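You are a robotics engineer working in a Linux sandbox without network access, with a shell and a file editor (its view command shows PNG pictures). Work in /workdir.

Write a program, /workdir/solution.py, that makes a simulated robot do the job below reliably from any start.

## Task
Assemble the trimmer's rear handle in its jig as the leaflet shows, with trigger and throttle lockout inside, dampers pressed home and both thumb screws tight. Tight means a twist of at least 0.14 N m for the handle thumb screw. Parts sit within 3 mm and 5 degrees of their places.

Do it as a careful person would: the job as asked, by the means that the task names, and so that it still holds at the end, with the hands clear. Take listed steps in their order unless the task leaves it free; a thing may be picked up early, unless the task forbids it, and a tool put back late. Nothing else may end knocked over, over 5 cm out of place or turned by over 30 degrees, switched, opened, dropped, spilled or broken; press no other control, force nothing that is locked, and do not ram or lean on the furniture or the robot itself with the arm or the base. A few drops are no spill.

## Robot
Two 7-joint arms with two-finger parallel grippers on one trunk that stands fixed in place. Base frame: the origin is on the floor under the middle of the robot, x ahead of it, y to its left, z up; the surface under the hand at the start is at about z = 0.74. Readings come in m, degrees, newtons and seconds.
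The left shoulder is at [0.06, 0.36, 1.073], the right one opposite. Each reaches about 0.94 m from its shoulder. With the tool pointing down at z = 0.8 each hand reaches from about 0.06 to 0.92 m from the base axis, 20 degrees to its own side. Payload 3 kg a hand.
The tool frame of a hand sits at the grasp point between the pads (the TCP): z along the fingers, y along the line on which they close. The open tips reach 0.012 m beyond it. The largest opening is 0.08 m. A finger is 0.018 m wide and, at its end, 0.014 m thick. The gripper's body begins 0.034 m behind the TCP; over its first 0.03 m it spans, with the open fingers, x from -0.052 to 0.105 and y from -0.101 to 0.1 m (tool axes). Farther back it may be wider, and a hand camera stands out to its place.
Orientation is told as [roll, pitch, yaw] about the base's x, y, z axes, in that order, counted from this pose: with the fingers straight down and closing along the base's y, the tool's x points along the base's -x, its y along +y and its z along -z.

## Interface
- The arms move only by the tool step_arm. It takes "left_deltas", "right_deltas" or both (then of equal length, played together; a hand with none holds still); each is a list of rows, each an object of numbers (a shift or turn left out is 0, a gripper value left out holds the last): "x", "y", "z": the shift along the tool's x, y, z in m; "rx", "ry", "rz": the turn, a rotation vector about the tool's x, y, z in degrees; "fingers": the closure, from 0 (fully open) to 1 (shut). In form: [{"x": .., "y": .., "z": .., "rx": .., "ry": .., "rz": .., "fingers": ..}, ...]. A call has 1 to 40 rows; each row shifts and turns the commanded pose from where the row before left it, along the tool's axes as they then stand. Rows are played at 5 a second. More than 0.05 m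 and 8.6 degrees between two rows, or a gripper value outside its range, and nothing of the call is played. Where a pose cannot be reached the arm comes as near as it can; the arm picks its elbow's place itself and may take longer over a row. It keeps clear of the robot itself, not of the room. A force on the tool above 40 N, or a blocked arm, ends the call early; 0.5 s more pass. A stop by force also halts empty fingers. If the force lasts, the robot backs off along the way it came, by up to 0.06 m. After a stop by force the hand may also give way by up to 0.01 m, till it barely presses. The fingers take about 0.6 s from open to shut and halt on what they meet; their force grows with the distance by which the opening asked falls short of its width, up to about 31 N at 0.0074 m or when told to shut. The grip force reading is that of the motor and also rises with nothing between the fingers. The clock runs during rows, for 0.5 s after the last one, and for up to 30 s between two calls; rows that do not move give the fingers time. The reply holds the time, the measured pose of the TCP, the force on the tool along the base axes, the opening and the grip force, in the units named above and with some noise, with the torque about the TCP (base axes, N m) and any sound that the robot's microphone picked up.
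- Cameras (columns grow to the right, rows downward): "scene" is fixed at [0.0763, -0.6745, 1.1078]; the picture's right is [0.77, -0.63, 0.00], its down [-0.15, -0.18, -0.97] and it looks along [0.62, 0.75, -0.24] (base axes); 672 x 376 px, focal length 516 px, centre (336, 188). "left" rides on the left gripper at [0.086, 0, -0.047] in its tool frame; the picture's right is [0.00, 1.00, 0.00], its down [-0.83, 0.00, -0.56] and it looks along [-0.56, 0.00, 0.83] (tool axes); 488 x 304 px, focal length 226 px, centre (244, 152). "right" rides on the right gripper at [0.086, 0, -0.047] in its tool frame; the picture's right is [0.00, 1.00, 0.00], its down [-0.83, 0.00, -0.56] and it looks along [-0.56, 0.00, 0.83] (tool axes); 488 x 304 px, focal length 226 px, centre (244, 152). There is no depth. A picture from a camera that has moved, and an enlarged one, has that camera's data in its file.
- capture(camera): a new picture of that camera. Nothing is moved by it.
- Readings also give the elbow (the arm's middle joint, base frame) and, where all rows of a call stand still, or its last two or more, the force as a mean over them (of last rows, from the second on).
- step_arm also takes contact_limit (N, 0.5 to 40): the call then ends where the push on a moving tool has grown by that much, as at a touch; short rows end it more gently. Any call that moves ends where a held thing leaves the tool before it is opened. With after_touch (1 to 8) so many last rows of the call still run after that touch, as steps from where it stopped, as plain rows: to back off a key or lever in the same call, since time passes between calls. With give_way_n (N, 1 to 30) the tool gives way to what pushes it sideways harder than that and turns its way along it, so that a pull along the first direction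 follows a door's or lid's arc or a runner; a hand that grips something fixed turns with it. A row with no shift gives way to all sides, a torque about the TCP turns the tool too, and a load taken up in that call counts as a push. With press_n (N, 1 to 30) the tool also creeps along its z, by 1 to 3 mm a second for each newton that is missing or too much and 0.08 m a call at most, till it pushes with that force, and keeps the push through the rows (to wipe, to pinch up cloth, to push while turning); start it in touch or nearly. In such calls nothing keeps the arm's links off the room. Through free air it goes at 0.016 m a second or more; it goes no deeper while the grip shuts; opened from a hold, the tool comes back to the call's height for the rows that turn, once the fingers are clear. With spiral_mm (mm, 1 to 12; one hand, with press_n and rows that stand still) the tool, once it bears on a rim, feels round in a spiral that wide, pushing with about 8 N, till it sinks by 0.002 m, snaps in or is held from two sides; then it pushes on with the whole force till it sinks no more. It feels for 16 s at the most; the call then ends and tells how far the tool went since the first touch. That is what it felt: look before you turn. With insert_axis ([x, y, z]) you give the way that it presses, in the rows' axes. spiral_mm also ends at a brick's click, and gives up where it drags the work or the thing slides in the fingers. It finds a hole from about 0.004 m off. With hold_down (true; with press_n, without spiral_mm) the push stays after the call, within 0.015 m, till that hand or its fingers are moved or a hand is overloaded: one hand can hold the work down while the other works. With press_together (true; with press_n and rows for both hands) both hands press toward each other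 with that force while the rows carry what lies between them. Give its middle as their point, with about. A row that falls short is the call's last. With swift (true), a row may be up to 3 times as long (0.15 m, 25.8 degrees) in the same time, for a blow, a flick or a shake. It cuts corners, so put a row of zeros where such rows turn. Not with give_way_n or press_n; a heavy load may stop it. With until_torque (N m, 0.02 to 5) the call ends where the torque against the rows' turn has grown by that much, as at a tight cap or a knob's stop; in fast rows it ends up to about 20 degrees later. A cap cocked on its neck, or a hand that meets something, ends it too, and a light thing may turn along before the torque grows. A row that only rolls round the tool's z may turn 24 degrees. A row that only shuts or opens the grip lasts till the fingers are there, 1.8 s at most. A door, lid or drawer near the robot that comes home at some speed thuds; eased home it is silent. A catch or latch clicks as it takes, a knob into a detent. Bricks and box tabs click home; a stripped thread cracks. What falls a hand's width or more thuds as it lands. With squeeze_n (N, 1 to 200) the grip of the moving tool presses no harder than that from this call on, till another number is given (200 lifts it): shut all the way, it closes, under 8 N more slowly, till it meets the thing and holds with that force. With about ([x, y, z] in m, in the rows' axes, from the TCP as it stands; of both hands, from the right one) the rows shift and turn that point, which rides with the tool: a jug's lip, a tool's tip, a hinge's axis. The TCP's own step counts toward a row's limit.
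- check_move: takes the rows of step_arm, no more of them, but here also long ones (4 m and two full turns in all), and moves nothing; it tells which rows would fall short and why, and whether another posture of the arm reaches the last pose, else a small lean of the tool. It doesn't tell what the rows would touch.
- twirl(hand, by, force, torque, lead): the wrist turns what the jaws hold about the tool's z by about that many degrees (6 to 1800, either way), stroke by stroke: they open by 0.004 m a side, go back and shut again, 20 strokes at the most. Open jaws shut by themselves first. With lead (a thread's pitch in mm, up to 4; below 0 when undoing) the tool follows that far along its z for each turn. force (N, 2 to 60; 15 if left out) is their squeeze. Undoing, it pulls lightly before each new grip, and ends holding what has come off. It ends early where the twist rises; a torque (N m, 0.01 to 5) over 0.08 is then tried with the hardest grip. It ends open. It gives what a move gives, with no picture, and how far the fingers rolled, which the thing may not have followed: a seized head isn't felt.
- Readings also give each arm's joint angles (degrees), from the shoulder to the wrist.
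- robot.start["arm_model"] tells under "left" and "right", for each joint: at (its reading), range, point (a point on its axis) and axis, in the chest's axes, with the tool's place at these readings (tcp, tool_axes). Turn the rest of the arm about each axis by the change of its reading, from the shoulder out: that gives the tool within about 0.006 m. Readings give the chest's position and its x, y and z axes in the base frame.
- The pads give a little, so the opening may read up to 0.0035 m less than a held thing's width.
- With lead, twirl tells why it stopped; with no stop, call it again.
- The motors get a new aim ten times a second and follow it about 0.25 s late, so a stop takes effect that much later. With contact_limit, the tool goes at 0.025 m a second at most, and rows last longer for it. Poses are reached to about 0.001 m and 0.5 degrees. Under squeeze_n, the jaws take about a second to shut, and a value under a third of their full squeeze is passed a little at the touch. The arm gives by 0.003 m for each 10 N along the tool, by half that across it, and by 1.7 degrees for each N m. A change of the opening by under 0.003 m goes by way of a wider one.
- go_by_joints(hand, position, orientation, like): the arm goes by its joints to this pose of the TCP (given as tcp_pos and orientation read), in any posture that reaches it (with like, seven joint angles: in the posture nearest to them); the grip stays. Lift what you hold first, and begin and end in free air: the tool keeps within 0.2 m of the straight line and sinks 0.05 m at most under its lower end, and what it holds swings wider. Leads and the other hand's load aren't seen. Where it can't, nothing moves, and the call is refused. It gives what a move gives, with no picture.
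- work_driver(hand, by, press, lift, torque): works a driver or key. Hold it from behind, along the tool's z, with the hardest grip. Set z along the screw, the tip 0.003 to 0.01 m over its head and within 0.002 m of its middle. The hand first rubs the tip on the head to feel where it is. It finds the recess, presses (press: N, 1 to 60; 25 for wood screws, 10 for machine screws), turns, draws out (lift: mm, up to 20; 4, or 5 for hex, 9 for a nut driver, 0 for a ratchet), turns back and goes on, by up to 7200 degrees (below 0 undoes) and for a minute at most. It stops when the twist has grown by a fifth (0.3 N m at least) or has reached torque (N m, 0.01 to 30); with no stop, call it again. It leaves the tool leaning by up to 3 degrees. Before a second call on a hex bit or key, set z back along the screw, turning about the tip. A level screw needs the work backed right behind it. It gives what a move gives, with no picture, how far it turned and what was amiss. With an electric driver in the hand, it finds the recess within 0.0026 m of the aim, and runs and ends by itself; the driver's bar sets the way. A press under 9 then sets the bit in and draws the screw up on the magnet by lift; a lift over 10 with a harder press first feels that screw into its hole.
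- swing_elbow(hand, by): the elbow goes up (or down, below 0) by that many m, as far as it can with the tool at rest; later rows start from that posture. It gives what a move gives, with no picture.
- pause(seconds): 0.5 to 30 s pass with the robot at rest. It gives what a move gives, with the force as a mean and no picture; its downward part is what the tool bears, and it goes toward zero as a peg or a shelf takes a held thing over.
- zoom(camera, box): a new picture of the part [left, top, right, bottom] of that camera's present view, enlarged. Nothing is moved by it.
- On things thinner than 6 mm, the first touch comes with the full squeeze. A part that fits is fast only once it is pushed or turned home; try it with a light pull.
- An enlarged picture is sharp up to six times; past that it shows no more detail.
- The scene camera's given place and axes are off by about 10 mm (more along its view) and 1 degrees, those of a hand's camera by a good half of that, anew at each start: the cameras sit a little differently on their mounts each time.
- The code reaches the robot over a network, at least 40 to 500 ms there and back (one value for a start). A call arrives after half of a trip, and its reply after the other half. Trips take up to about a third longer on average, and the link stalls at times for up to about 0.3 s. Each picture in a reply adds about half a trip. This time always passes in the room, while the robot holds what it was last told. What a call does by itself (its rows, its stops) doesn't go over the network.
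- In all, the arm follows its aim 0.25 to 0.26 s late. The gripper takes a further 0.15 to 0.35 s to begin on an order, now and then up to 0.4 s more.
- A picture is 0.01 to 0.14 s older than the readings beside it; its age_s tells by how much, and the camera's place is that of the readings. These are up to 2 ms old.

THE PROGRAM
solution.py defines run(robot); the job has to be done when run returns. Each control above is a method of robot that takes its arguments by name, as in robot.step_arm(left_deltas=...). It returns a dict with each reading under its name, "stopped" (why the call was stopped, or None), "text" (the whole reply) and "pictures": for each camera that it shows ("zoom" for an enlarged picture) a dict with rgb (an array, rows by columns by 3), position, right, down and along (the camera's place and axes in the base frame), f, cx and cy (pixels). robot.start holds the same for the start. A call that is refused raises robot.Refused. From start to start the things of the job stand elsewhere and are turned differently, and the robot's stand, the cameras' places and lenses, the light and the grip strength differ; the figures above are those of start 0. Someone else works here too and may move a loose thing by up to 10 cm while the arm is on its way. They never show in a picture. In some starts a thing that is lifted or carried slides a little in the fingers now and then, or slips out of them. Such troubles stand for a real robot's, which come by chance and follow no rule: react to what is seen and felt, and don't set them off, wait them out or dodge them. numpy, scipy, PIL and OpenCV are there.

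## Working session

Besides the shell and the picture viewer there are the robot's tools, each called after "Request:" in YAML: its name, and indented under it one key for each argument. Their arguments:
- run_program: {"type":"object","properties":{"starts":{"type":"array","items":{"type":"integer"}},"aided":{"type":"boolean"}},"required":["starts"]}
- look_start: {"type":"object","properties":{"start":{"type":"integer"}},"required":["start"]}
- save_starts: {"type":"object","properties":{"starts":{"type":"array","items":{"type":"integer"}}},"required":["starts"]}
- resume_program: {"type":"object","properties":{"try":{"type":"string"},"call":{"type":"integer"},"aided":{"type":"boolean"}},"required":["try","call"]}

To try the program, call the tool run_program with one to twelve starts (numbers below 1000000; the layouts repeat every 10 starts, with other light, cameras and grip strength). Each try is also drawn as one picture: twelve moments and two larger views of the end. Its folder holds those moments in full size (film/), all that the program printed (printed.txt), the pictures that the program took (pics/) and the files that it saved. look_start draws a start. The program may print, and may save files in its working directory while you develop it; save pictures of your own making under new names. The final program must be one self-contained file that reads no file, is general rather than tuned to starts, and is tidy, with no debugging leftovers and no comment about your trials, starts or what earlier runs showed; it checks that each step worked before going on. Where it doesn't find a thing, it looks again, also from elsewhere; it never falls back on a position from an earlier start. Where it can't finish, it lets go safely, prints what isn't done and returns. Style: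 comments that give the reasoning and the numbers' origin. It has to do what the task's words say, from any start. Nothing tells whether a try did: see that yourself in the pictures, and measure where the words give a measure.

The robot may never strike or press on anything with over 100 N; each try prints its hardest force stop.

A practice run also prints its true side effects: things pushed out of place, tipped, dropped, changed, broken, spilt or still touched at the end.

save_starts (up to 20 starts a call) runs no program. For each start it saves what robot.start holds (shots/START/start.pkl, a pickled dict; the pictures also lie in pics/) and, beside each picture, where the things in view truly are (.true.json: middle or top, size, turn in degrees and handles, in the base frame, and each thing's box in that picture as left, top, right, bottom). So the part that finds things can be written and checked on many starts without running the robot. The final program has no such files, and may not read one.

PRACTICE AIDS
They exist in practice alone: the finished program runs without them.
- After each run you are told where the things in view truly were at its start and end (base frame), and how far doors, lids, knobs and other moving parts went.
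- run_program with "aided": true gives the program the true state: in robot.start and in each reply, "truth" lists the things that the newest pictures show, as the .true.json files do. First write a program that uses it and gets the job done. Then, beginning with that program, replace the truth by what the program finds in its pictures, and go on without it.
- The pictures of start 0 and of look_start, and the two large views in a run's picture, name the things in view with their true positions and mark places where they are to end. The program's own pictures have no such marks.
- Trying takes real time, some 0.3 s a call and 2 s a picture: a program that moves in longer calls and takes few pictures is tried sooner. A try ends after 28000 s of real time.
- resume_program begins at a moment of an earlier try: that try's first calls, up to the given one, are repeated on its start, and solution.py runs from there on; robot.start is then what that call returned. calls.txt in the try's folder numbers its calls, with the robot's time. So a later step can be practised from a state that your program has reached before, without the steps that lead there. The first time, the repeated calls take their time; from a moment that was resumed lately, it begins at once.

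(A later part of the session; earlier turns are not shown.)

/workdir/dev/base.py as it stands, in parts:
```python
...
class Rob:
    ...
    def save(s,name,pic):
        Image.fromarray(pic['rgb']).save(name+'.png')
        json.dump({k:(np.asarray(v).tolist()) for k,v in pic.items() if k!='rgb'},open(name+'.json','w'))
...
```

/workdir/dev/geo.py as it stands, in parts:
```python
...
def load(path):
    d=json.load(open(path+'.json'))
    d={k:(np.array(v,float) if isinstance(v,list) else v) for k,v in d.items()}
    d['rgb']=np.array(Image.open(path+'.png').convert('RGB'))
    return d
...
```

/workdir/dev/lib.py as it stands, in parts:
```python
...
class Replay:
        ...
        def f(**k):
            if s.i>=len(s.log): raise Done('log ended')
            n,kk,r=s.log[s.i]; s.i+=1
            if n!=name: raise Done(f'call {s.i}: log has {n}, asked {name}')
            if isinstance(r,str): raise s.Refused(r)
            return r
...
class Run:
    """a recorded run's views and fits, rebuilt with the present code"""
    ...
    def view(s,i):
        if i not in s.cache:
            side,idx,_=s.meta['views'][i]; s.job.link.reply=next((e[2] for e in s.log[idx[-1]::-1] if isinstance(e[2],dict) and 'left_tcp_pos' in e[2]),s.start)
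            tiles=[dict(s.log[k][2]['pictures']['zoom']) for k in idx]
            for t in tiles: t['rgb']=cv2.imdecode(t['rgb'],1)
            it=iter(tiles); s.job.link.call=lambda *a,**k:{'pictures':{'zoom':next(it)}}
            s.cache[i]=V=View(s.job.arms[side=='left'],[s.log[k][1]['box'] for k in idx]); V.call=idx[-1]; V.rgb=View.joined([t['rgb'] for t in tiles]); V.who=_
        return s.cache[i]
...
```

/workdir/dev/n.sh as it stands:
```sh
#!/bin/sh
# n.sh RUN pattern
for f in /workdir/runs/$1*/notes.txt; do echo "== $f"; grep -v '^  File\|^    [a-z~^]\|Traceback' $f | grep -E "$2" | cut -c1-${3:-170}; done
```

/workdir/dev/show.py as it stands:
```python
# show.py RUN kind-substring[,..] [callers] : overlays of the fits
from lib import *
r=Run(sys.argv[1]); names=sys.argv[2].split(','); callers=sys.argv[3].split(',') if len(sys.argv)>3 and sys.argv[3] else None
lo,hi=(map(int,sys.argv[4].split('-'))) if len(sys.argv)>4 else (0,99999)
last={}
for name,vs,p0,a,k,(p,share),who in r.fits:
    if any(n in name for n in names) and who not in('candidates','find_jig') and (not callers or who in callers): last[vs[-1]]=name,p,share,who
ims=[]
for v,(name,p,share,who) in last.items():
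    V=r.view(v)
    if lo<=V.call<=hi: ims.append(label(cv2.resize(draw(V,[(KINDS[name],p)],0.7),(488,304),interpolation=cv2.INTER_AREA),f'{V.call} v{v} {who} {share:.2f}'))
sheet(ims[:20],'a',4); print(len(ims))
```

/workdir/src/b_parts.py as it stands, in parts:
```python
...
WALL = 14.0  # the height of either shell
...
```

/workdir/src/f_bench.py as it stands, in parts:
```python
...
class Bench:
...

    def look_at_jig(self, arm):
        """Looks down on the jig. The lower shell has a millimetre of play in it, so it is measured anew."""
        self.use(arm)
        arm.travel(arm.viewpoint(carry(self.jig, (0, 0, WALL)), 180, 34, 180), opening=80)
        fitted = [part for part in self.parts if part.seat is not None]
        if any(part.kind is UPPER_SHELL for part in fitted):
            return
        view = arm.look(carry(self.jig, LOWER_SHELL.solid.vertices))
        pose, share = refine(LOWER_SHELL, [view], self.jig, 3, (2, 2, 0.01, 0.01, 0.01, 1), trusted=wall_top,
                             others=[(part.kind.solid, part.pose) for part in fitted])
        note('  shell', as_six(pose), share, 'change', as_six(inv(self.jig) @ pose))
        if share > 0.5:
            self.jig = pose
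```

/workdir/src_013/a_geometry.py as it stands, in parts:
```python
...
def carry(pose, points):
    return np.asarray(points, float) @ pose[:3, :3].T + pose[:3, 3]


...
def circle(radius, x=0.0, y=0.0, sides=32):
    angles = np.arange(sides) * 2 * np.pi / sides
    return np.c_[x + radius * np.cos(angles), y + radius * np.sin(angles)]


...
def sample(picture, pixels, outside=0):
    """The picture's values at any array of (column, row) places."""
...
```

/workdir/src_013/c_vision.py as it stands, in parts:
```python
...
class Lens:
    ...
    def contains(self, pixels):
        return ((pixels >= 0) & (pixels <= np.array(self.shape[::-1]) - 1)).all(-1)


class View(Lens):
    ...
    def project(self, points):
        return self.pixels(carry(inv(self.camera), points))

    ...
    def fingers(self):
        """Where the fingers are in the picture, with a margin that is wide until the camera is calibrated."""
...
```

```bash
cd /workdir; dev/n.sh 014_start3 "" 190 | sed -n 1,95p
```

```text
== /workdir/runs/014_start3/notes.txt
 33 jig? 0.62 0.00 [781.46 104.93 751.06 0 0 -104.21]
 33 jig? 0.50 0.00 [782.53 100.34 750.59 -0 -0 -106.23]
 33 jig? 0.66 1.00 [769.64 -156.93 752.74 -0 -0 -89.85]
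 33 jig? 0.70 0.00 [782.46 102.02 750.25 0 -0 -105.58]
 33 jig? 0.51 0.50 [763.92 -148.15 752.06 0 -0 -89.8]
 33 jig? 0.75 1.00 [763.01 -152.38 756.12 -0 -0 -89.94]
 33 jig? 0.63 0.00 [776.53 101.03 751.22 -0 -0 -105.61]
 48 calibrated right [2.86 -3.39 4.7 0.41 0 0.12] [769.18 -153.94 751.68 -0 -0 -90.07] 0.92
 50     lower [-0.12 -0.42 -10.52] [0.4, 0.7, -0.3] stopped in row 7 (right hand): the force None
 51 calibrated right [2.96 -3.16 4.24 0.42 -0.02 0.14] [769.14 -153.96 752.19 -0 -0 -90.1] 0.92
 66 calibrated left [0.41 0.4 2.09 0.1 -0.38 -0.02] [769.07 -153.98 750.99 -0 -0 -89.97] 0.85
 66 calibrated left [0.72 1.28 0.91 0.18 -0.5 0.06] [768.77 -153.72 752.17 -0 -0 -90.11] 0.85
 66 upper shell [(0.73, 784, 103, -106)]
 66 throttle lockout [(1.1, 633, 255, -90)]
 66 trigger [(1.09, 606, -110, 157)]
 66 stop switch [(1.09, 728, -465, 8)]
 66 cable guide [(0.98, 616, -317, -13)]
 66 damper [(1.03, 763, -305, 0), (0.82, 612, -488, 0)]
 66 thumb screw [(1.02, 778, -358, 0), (0.74, 693, -297, 0)]
 66 return spring [(1.05, 884, -136, 0), (0.49, 529, 248, 0), (0.47, 473, -36, 0), (0.47, 778, -347, 0)]
 66 plan damper right direct cost 1.34 pitch 0.00 yaw 60.00 grip [0 0 23.5] stretch 625.54 641.88
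 71   measured damper 1 [762.39 -305.13 740.21 -0 -0 -0.21] change [-0.58 -0.14 0.02] 1.00
 71 plan damper right direct cost 0.64 pitch 0.00 yaw 60.00 grip [0 0 23.5] stretch 624.96 641.88
 74     lower [-1.31 0.77 -0.49] [0.4, -1.3, 0.3] stopped in row 9 (right hand): the force None
 75   measured damper 2 [762.38 -305.13 740.31 -0 0 -0.21] change [-0 -0.01 0.1] 0.72
 80   shut 16.10 29.00 [-0.1, 0.0, 1.4]
 81   in hand [-0.33 -0.56 0.01 -0.03 0.16 -0.08] 1.00
 84   hold [0 0] 0.77 0.77 fit [0.82 0.06 -0.04 0.27 -1.97 -0.09] 0.98 16.10
 88   hold [0 0] 0.76 0.76 fit [0.88 -0.09 -0.58 -0.2 0.27 -0.2] 0.86 16.10
 88   aligned [-0.13 0.31 0.19] 0.48
 89     lower [-0.8 0.37 -13.6] [-0.9, 0.6, 0.1] stopped in row 7 (right hand): the force None
 90     pressed 12 {} [-6.6, -0.8, 12.6] snap 
 91   hold [0 0.14] 0.72 0.73 fit [2.68 -0.19 -0.68 -0.03 -6.47 -0.07] 0.95 16.00
 91   gap -0.10 [-0.1 0.07 0.1]
 98   shell [769.1 -154.43 752.19 0 0 -89.59] 0.87 change [0.46 -0.04 0 -0 0 0.51]
 99   share 0.54
 99   sits damper [0.19 0.79 0.11] 0.96 [0.91 -0.32 -0] time 133.50
 99 plan damper right direct cost 1.28 pitch 0.00 yaw 150.00 grip [0 0 23.5] stretch 488.97 596.61
101   measured damper 1 [612.17 -486.78 740.16 -0 0 0.09] change [0.57 0.73 -0.03] 1.00
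101 plan damper right direct cost 0.64 pitch 0.00 yaw 150.00 grip [0 0 23.5] stretch 489.36 596.61
104     lower [-0.33 1.52 0.56] [-0.6, 0.5, 0.0] None None
105   measured damper 2 [612.43 -486.92 740.65 -0 0 0.09] change [0.26 -0.14 0.49] 0.86
108   shut 16.00 28.80 [0.5, -0.4, -0.2]
109   in hand [1.73 -1.1 0.01 0.09 -0.19 0.2] 1.00
112   hold [0 0] 0.80 0.80 fit [0.33 0.03 0.08 0.06 -1.69 0.02] 1.00 16.00
117   hold [0 0] 0.78 0.78 fit [2.28 0.08 -0.82 -0.04 -1.69 -0.06] 0.84 16.00
117   aligned [-0.4 -0.15 0.1] 0.22
118     lower [0.27 0.72 -15.2] [-0.8, 0.4, -1.0] stopped in row 6 (right hand): the force None
119     pressed 12 {'spiral_mm': 3} [-1.0, 1.6, 1.0] snap d): it sank and bears again, or is held from two sides; the commanded pose is now the measured one
120   hold [0 0.27] 0.59 0.75 fit [1.63 0.02 -0.54 -0.09 -3.54 -0.08] 0.98 16.00
120   gap -0.30 [1.27 0.32 0.3]
126   shell [769.04 -155.21 752.19 0 0 -89.47] 0.87 change [0.78 -0.07 -0 -0 0 0.12]
127   share 0.75
127   sits damper [0.07 0.29 0.95] 1.62 [1.62 -0.17 0] time 166.70
127 plan cable guide right direct cost 3.87 pitch 0.00 yaw 90.00 grip [0 0 25.1] stretch 480.13 618.01
129   measured cable guide 1 [616.87 -315.28 740.2 -0 -0 -13.08] change [1.12 1.23 0.01] 0.95
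129 plan cable guide right direct cost 3.00 pitch 0.00 yaw 90.00 grip [0 0 25.1] stretch 481.32 618.01
133     lower [0.27 0.02 0.5] [-0.4, -0.1, 0.0] None None
134   measured cable guide 2 [616.84 -315.31 740.29 -0 -0 -13.22] change [-0.03 -0.03 0.09] 0.76
136   shut 11.00 29.60 [0.1, -0.1, -0.5]
137   in hand [-0.06 -1.33 -0.45 -0.32 -0.26 0.51] 0.92
140   hold [0 0] 0.78 0.78 fit [0.53 -0.2 -0.27 -0.29 -0.63 -0.06] 1.00 11.00
149   hold [0 0] 0.75 0.75 fit [0.08 -0.06 -0.29 0.24 0.75 -0.23] 1.00 11.00
149   aligned [-0.1 0.17 -0.67] 0.31
150     lower [-0.41 -0.16 -1.87] [1.4, 0.3, 0.5] stopped in row 10 (right hand): the forc None
151   hold [-0.69 0] 0.37 0.37 fit [0.01 -0.07 -0.03 -0.26 -0.04 0.12] 0.31 11.00
151   SLID
151   gap -0.10 [-0.4 -0.09 0.1]
157   shell [768.47 -155.07 752.19 0 0 -89.95] 0.86 change [-0.14 -0.56 0 -0 0 -0.48]
158   share 0.89
158   sits cable guide [-0.09 -0.23 1.1] 1.17 [-1.05 -0.13 0.51] time 205.50
158 plan stop switch right direct cost 3.13 pitch 0.00 yaw 90.00 grip [0 0 23.5] stretch 597.34 673.79
160   measured stop switch 1 [729.14 -464.23 740.22 0 0 8.7] change [0.89 1.21 0.03] 0.99
160 plan stop switch right direct cost 2.35 pitch 0.00 yaw 90.00 grip [0 0 23.5] stretch 598.02 673.79
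162     lower [-1.96 -1.03 -0.58] [0.6, 0.4, -0.8] None None
163   measured stop switch 2 [729.14 -464.25 740.37 0 -0 8.9] change [0.01 -0.02 0.16] 0.94
167   shut 19.00 28.50 [-0.3, -0.2, 1.0]
168   in hand [-0.44 -0.61 -0.22 -0.13 -0.2 -0.62] 0.78
171   hold [0 0] 0.74 0.74 fit [-0.01 -0.11 0.34 -0.37 -1.56 -0.09] 0.87 19.10
175   hold [0 0] 0.75 0.75 fit [0.4 -0.23 0.12 -0.47 -1.48 -0.33] 0.86 19.10
175   aligned [-0.25 0.22 0.26] 0.25
176     lower [0.02 -0.08 -2.03] [-0.1, 0.0, 1.9] None None
177   hold [0 0] 0.44 0.44 fit [0.24 0.02 0.17 -0.01 -1.62 -0.43] 0.37 19.10
177   gap 0.03 [0.02 -0.08 -0.03]
184   shell [768.26 -154.07 752.19 0 0 -90.11] 0.87 change [-1 -0.21 -0 -0 0 -0.16]
185   share 0.74
185   sits stop switch [-1.51 1.99 3.73] 1.40 [0.84 0.24 -1.09] time 243.80
185 plan stop switch right direct cost 3.82 pitch 0.00 yaw 180.00 grip [0 4.6 23.5] stretch 672.09 676.10
187   measured stop switch 1 [803.47 -231.13 759.85 0.69 -0.88 -136.75] change [0.09 -3.07 -0.01] 0.72
187 plan stop switch right direct cost 3.49 pitch -6.00 yaw 180.00 grip [0.94 4.6 24.01] stretch 654.63 659.18
190     lower [0.92 -0.34 -0.78] [0.5, 0.4, -0.3] None None
191   measured stop switch 2 [803.5 -231.01 759.84 0.68 -0.88 -137.18] change [0.03 0.11 -0.01] 0.48
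195   shut 11.80 29.20 [-0.5, 2.6, -0.8]
195 TROUBLE the fingers closed to 12 mm on the stop switch
```

```bash
cd /workdir; dev/n.sh 014_start5 "" 190
```

```text
== /workdir/runs/014_start5/notes.txt
 32 jig? 0.67 0.00 [771.03 306.7 751.29 0 -0 -71.32]
 32 jig? 0.54 0.00 [768.8 296.85 752.14 0 -0 -71.82]
 32 jig? 0.75 1.00 [771.97 -4.31 752.37 0 -0 -89.89]
 32 jig? 0.71 1.00 [775.32 -9.09 753.23 0 0 -90.11]
 46 calibrated right [-5.96 6.65 2.04 0.29 -0.1 -0.1] [768.98 -4.28 751.18 0 -0 -90.04] 0.90
 48     lower [-0.92 -0.77 -11.02] [0.2, -0.1, 0.2] stopped in row 7 (right hand): the force None
 49 calibrated right [-6.23 7.37 0.86 0.35 -0.02 -0.02] [768.79 -4.28 752.17 0 -0 -90.04] 0.91
 62 calibrated left [1.68 1.19 0.73 -0.27 -0.45 0.01] [769.12 -4.15 751.16 0 -0 -89.99] 0.88
 62 calibrated left [1.77 1.55 -0.17 -0.28 -0.48 0.08] [769.02 -4.11 752.16 0 -0 -90.07] 0.88
 62 upper shell [(0.65, 770, 307, -72)]
 62 throttle lockout [(1.06, 649, 237, 103)]
 62 trigger [(1.1, 597, 183, 30)]
 62 stop switch [(1.09, 761, -293, 113)]
 62 cable guide [(1.01, 638, -336, -174)]
 62 damper [(1.03, 791, -194, 0), (0.8, 915, -290, -1)]
 62 thumb screw [(1.0, 695, -273, 0), (0.99, 758, -145, 0)]
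 62 return spring [(1.07, 883, 62, 0), (0.61, 666, -597, 0), (0.61, 789, -210, 0), (0.59, 679, -595, 0)]
 62 plan damper right direct cost 1.24 pitch 0.00 yaw 30.00 grip [0 0 23.5] stretch 669.37 681.69
 65   measured damper 1 [791.82 -193.63 740.16 0 0 0.43] change [0.92 0.47 -0.01] 1.00
 65 plan damper right direct cost 0.64 pitch 0.00 yaw 30.00 grip [0 0 23.5] stretch 670.36 681.69
 67     lower [1.63 0.57 0.86] [0.2, -0.2, -0.3] None None
 68   measured damper 2 [791.75 -193.68 740.39 0 0 0.43] change [-0.08 -0.04 0.23] 0.83
 71   shut 15.70 41.00 [-0.2, -0.1, -0.1]
 72   in hand [-1.26 -0.74 -0.41 -0.13 0.04 0.18] 1.00
 75   hold [0 0] 0.82 0.82 fit [0.83 -0.04 -0.4 -0.45 -0.64 0.06] 0.95 15.60
 84   hold [0 0] 0.80 0.80 fit [1.19 -0.02 -1.46 -0.39 1.86 -0] 0.99 15.60
 84   aligned [0.29 0.13 0.76] 0.15
 85     lower [0.35 0.5 -2.24] [-0.4, 0.6, 0.3] stopped in row 12 (right hand): the forc snap
 86   hold [0 0] 0.81 0.81 fit [1.64 -0.06 -0.85 0.11 -1.86 -0] 0.90 15.60
 86   gap 0.24 [0.35 0.5 -0.24]
 92   shell [769.04 -5.32 752.17 0 -0 -89.9] 0.84 change [1.05 0.26 -0 0 0 0.14]
 93   share 0.53
 93   sits damper [-0.05 0.52 -0.02] 0.85 [0.83 -0.18 0] time 130.50
 93 plan damper right direct cost 8.50 pitch 30.00 yaw 180.00 grip [-4.81 0 24.64] stretch 695.91 563.70
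 96   measured damper 1 [914.03 -289.18 740.14 -0 0 -0.66] change [-1.43 0.97 -0.03] 1.00
 96 plan damper right direct cost 7.75 pitch 30.00 yaw 180.00 grip [-4.81 0 24.64] stretch 694.63 563.70
 99     lower [0.72 -0.33 -0.02] [0.6, -0.9, -0.3] None None
100   measured damper 2 [914.02 -289.18 740.11 -0 0 -0.66] change [-0.01 -0 -0.03] 0.50
102   shut 0.00 31.90 [0.4, 0.4, -0.1]
102 TROUBLE the fingers closed to 0 mm on the damper
104 plan damper right direct cost 7.75 pitch 30.00 yaw 180.00 grip [-4.81 0 24.64] stretch 694.63 563.70
106   measured damper 1 [914.02 -289.18 740.11 -0 0 -0.66] change [0 0 0] 0.00
106 TROUBLE the damper isn't where it was
112 damper [(0.83, 885, -370, 0)]
112 plan damper right direct cost 3.27 pitch 18.00 yaw 165.00 grip [-2.72 0.73 24.61] stretch 689.93 587.17
114   measured damper 1 [885.08 -369.03 740.14 -0 0 0.46] change [0.39 1.32 -0.03] 1.00
114 plan damper right direct cost 3.81 pitch 18.00 yaw -165.00 grip [-2.72 -0.73 24.61] stretch 690.85 587.17
116   measured damper 1 [885.06 -369.37 740.12 -0 0 0.46] change [-0.02 -0.35 -0.02] 1.00
116 plan damper right direct cost 3.73 pitch 18.00 yaw -165.00 grip [-2.72 -0.73 24.61] stretch 690.85 587.17
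119     lower [-0.25 -0.22 1.33] [-0.1, 0.4, 0.5] None None
120   measured damper 2 [885.03 -369.37 740.26 -0 0 0.46] change [-0.03 0 0.15] 0.87
123   shut 16.80 41.10 [-0.4, 0.1, -1.0]
124   in hand [0.49 0.01 -0.78 0.16 -0.12 0] 1.00
127   hold [0 0] 0.84 0.84 fit [0.02 0.19 -0.19 0.5 1.38 0.01] 0.98 16.80
135 TROUBLE the part has slipped out of the fingers
142 damper []
147 damper []
183 damper []
218 damper []
```

```bash
cd /workdir/dev; cat > truth.py <<'E'
# truth.py RUN name lo-hi : the true state of things with that name over the calls
import pickle,sys,glob
start,log=pickle.load(open(glob.glob(f'/workdir/runs/{sys.argv[1]}*/log.pkl')[0],'rb'))
lo,hi=map(int,sys.argv[3].split('-')) if len(sys.argv)>3 else (0,9999)
last=None
for i,(n,k,r) in enumerate(log):
    if lo<=i+1<=hi and isinstance(r,dict) and 'truth' in r:
        T=r['truth']; T=T if isinstance(T,list) else T.get('things',T)
        s=sorted((*[round(1000*v) for v in t['centre']],t.get('yaw'),t.get('tilt')) for t in T if sys.argv[2] in t['name'])
        if s and s!=last: print(i+1,n,r.get('time_s',''),s); last=s
E
python3 - <<'E'
import pickle,glob
start,log=pickle.load(open(glob.glob('/workdir/runs/014_start5*/log.pkl')[0],'rb'))
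for i in (98,99,100,101): print(log[i][0], type(log[i][2].get('truth')), str(log[i][2].get('truth'))[:300])
print(log[134][2]['stopped'], log[134][2]['heard'], log[134][2]['right_tcp_pos'],log[134][2]['right_opening'])
for i in range(126,136): print(i+1,log[i][0],log[i][2].get('time_s'),log[i][2].get('right_tcp_pos'),log[i][2].get('right_opening'),log[i][2].get('heard'))
E
python3 truth.py 014_start5 damper 90-145; python3 truth.py 014_start3 switch 160-200; python3 show.py 014_start3 switch "" 176-192; cp ../pics/a.png ../pics/b.png;  python3 show.py 014_start5 damper "" 94-128
```

```text
step_arm <class 'list'> [{'name': 'upper handle shell', 'centre': [0.768, 0.311, 0.747], 'size': [0.213, 0.123, 0.014], 'yaw': -72.0, 'tilt': 0, 'foot_top_z': [0.74, 0.754]}, {'name': 'throttle trigger', 'centre': [0.596, 0.16, 0.749], 'size': [0.039, 0.052, 0.019], 'yaw': 31.0, 'tilt': 0, 'foot_top_z': [0.74, 0.759]}, {'n
zoom <class 'list'> [{'name': 'upper handle shell', 'centre': [0.768, 0.311, 0.747], 'size': [0.213, 0.123, 0.014], 'yaw': -72.0, 'tilt': 0, 'foot_top_z': [0.74, 0.754]}, {'name': 'throttle trigger', 'centre': [0.596, 0.16, 0.749], 'size': [0.039, 0.052, 0.019], 'yaw': 31.0, 'tilt': 0, 'foot_top_z': [0.74, 0.759]}, {'n
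step_arm <class 'list'> [{'name': 'upper handle shell', 'centre': [0.768, 0.311, 0.747], 'size': [0.213, 0.123, 0.014], 'yaw': -72.0, 'tilt': 0, 'foot_top_z': [0.74, 0.754]}, {'name': 'throttle trigger', 'centre': [0.596, 0.16, 0.749], 'size': [0.039, 0.052, 0.019], 'yaw': 31.0, 'tilt': 0, 'foot_top_z': [0.74, 0.759]}, {'n
step_arm <class 'list'> [{'name': 'upper handle shell', 'centre': [0.768, 0.311, 0.747], 'size': [0.213, 0.123, 0.014], 'yaw': -72.0, 'tilt': 0, 'foot_top_z': [0.74, 0.754]}, {'name': 'throttle trigger', 'centre': [0.596, 0.16, 0.749], 'size': [0.039, 0.052, 0.019], 'yaw': 31.0, 'tilt': 0, 'foot_top_z': [0.74, 0.759]}, {'n
90 zoom  [(774, -85, 766, -67.0, 0), (915, -289, 749, 17.0, 0)]
97 step_arm 137.3 [(774, -85, 766, -67.0, 0), (886, -369, 749, 17.0, 0)]
122 step_arm 164.1 [(774, -85, 766, -67.0, 0), (885, -369, 750, 17.0, 0)]
125 step_arm 166.8 [(774, -85, 766, -67.0, 0), (886, -368, 774, 17.0, 0)]
126 step_arm 171.9 [(728, -87, 801, 2.0, 0), (774, -85, 766, -67.0, 0)]
128 step_arm 173.2 [(728, -86, 785, 1.0, 0), (774, -85, 766, -67.0, 0)]
129 step_arm 174.1 [(727, -85, 785, 2.0, 0), (774, -85, 766, -67.0, 0)]
132 step_arm 176.6 [(727, -86, 785, 2.0, 0), (774, -85, 766, -67.0, 0)]
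133 step_arm 177.4 [(728, -85, 785, 2.0, 1), (774, -85, 766, -67.0, 0)]
134 step_arm 178.3 [(727, -85, 767, 30.0, 0), (774, -85, 766, -67.0, 0)]
160 zoom  [(728, -460, 749, 9.0, 0)]
169 step_arm 219.5 [(728, -461, 772, 9.0, 0)]
170 step_arm 225.3 [(808, -234, 794, -137.0, 0)]
172 step_arm 226.5 [(808, -232, 779, -137.0, 0)]
173 step_arm 227.3 [(807, -233, 779, -137.0, 1)]
174 step_arm 228.1 [(808, -233, 779, -137.0, 0)]
176 step_arm 230.7 [(808, -233, 765, -137.0, 0)]
194 step_arm 257.2 [(810, -235, 765, -136.0, 5)]
196 step_arm 259.1 [(809, -234, 765, -136.0, 0)]
4
8Traceback (most recent call last):
  File "<stdin>", line 4, in <module>
KeyError: 'heard'
```

View /workdir/pics/b.png

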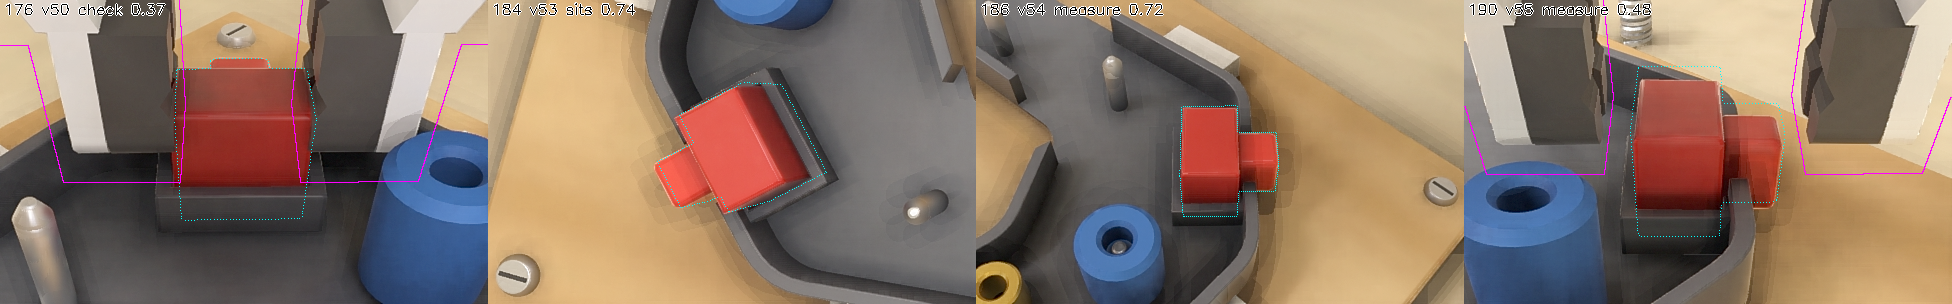

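View /workdir/pics/a.png

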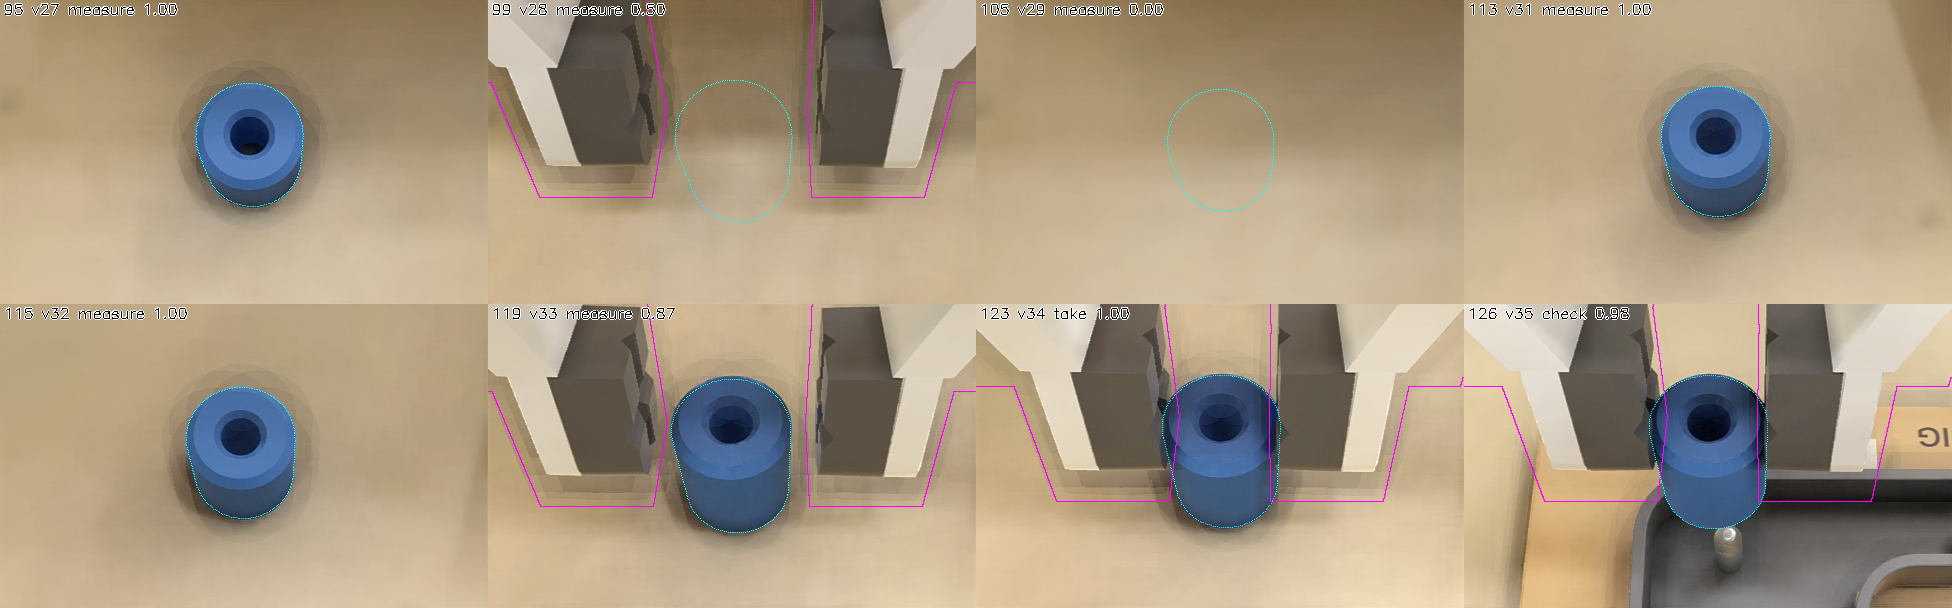

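```bash
cd /workdir/dev; python3 - <<'E'
import pickle,glob
start,log=pickle.load(open(glob.glob('/workdir/runs/014_start5*/log.pkl')[0],'rb'))
for i in range(120,138):
    r=log[i][2]; print(i+1,log[i][0],r.get('time_s'),r.get('right_tcp_pos'),r.get('right_opening'),r.get('right_grasp_force'),r.get('heard'),r.get('stopped'))
E
```

```text
121 step_arm 163.1 [0.8825, -0.3698, 0.7648] 0.0252 0.0 None None
122 step_arm 164.1 [0.882, -0.3701, 0.7641] 0.0168 41.2 None None
123 step_arm 164.9 [0.882, -0.3701, 0.7641] 0.0168 41.1 None None
124 zoom None None None None None None
125 step_arm 166.8 [0.8826, -0.3693, 0.7883] 0.0168 40.9 None None
126 step_arm 171.9 [0.7242, -0.0865, 0.8154] 0.0168 41.0 None None
127 zoom None None None None None None
128 step_arm 173.2 [0.7247, -0.0863, 0.7998] 0.0168 40.5 None None
129 step_arm 174.1 [0.7235, -0.0851, 0.7994] 0.0168 40.5 None None
130 step_arm 174.9 [0.7237, -0.0851, 0.7995] 0.0168 41.4 None None
131 step_arm 175.8 [0.7231, -0.0855, 0.7998] 0.0168 41.3 None None
132 step_arm 176.6 [0.7238, -0.086, 0.7999] 0.0168 41.1 None None
133 step_arm 177.4 [0.7243, -0.0854, 0.7998] 0.0168 41.1 None None
134 step_arm 178.3 [0.7232, -0.0855, 0.7998] 0.0062 0.0 None None
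135 step_arm 179.4 [0.7245, -0.0843, 0.8015] 0.0 32.0 None stopped in row 1 (right hand): the held thing left the tool; the commanded pose is now the measured one
136 step_arm 180.6 [0.7245, -0.0843, 0.8015] 0.008 0.1 None None
137 step_arm 182.1 [0.724, -0.084, 0.8399] 0.008 0.1 None None
138 step_arm 184.1 [0.6869, -0.1016, 0.9139] 0.08 0.0 None None
```

```bash
cd /workdir/dev; cat > t18.py <<'E'
from lib import *
r=Run('014_start3'); J=[f for f in r.fits if f[-1]=='look_at_jig'][0][2]
Vs=[r.view(i) for i,(side,idx,who) in enumerate(r.meta['views']) if who=='calibrate']
s=5.0
xs=np.arange(-135,130,1/s); ys=np.arange(92,-92,-1/s)
g=np.stack(np.broadcast_arrays(xs[None],ys[:,None],WALL),-1)
st=[]
for V in Vs:
    px=V.project(carry(J,g)); im=sample(V.rgb.astype(np.float32),px); im[~V.contains(px)]=np.nan; V.arm.calibrated=False; im[sample(V.fingers().astype(np.uint8),px)>0]=np.nan; st.append(im)
im=np.nan_to_num(np.nanmedian(st,0)); im=(255*(im/255)**.6).astype(np.uint8)
P=lambda x,y:(int((x+135)*s),int((92-y)*s))
for x in range(-120,130,20): cv2.putText(im,str(x),P(x,-88),0,.4,(0,0,255),1)
for y in range(-80,90,20): cv2.putText(im,str(y),P(-134,y),0,.4,(0,0,255),1)
for x in range(-120,130,10):
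    for y in range(-80,90,10): cv2.circle(im,P(x,y),1,(255,0,0) if x%20==0 and y%20==0 else (0,200,0),-1)
Image.fromarray(im).save('../pics/a.png')
E
python3 t18.py 2>/dev/null
```

```text
(no output)
```

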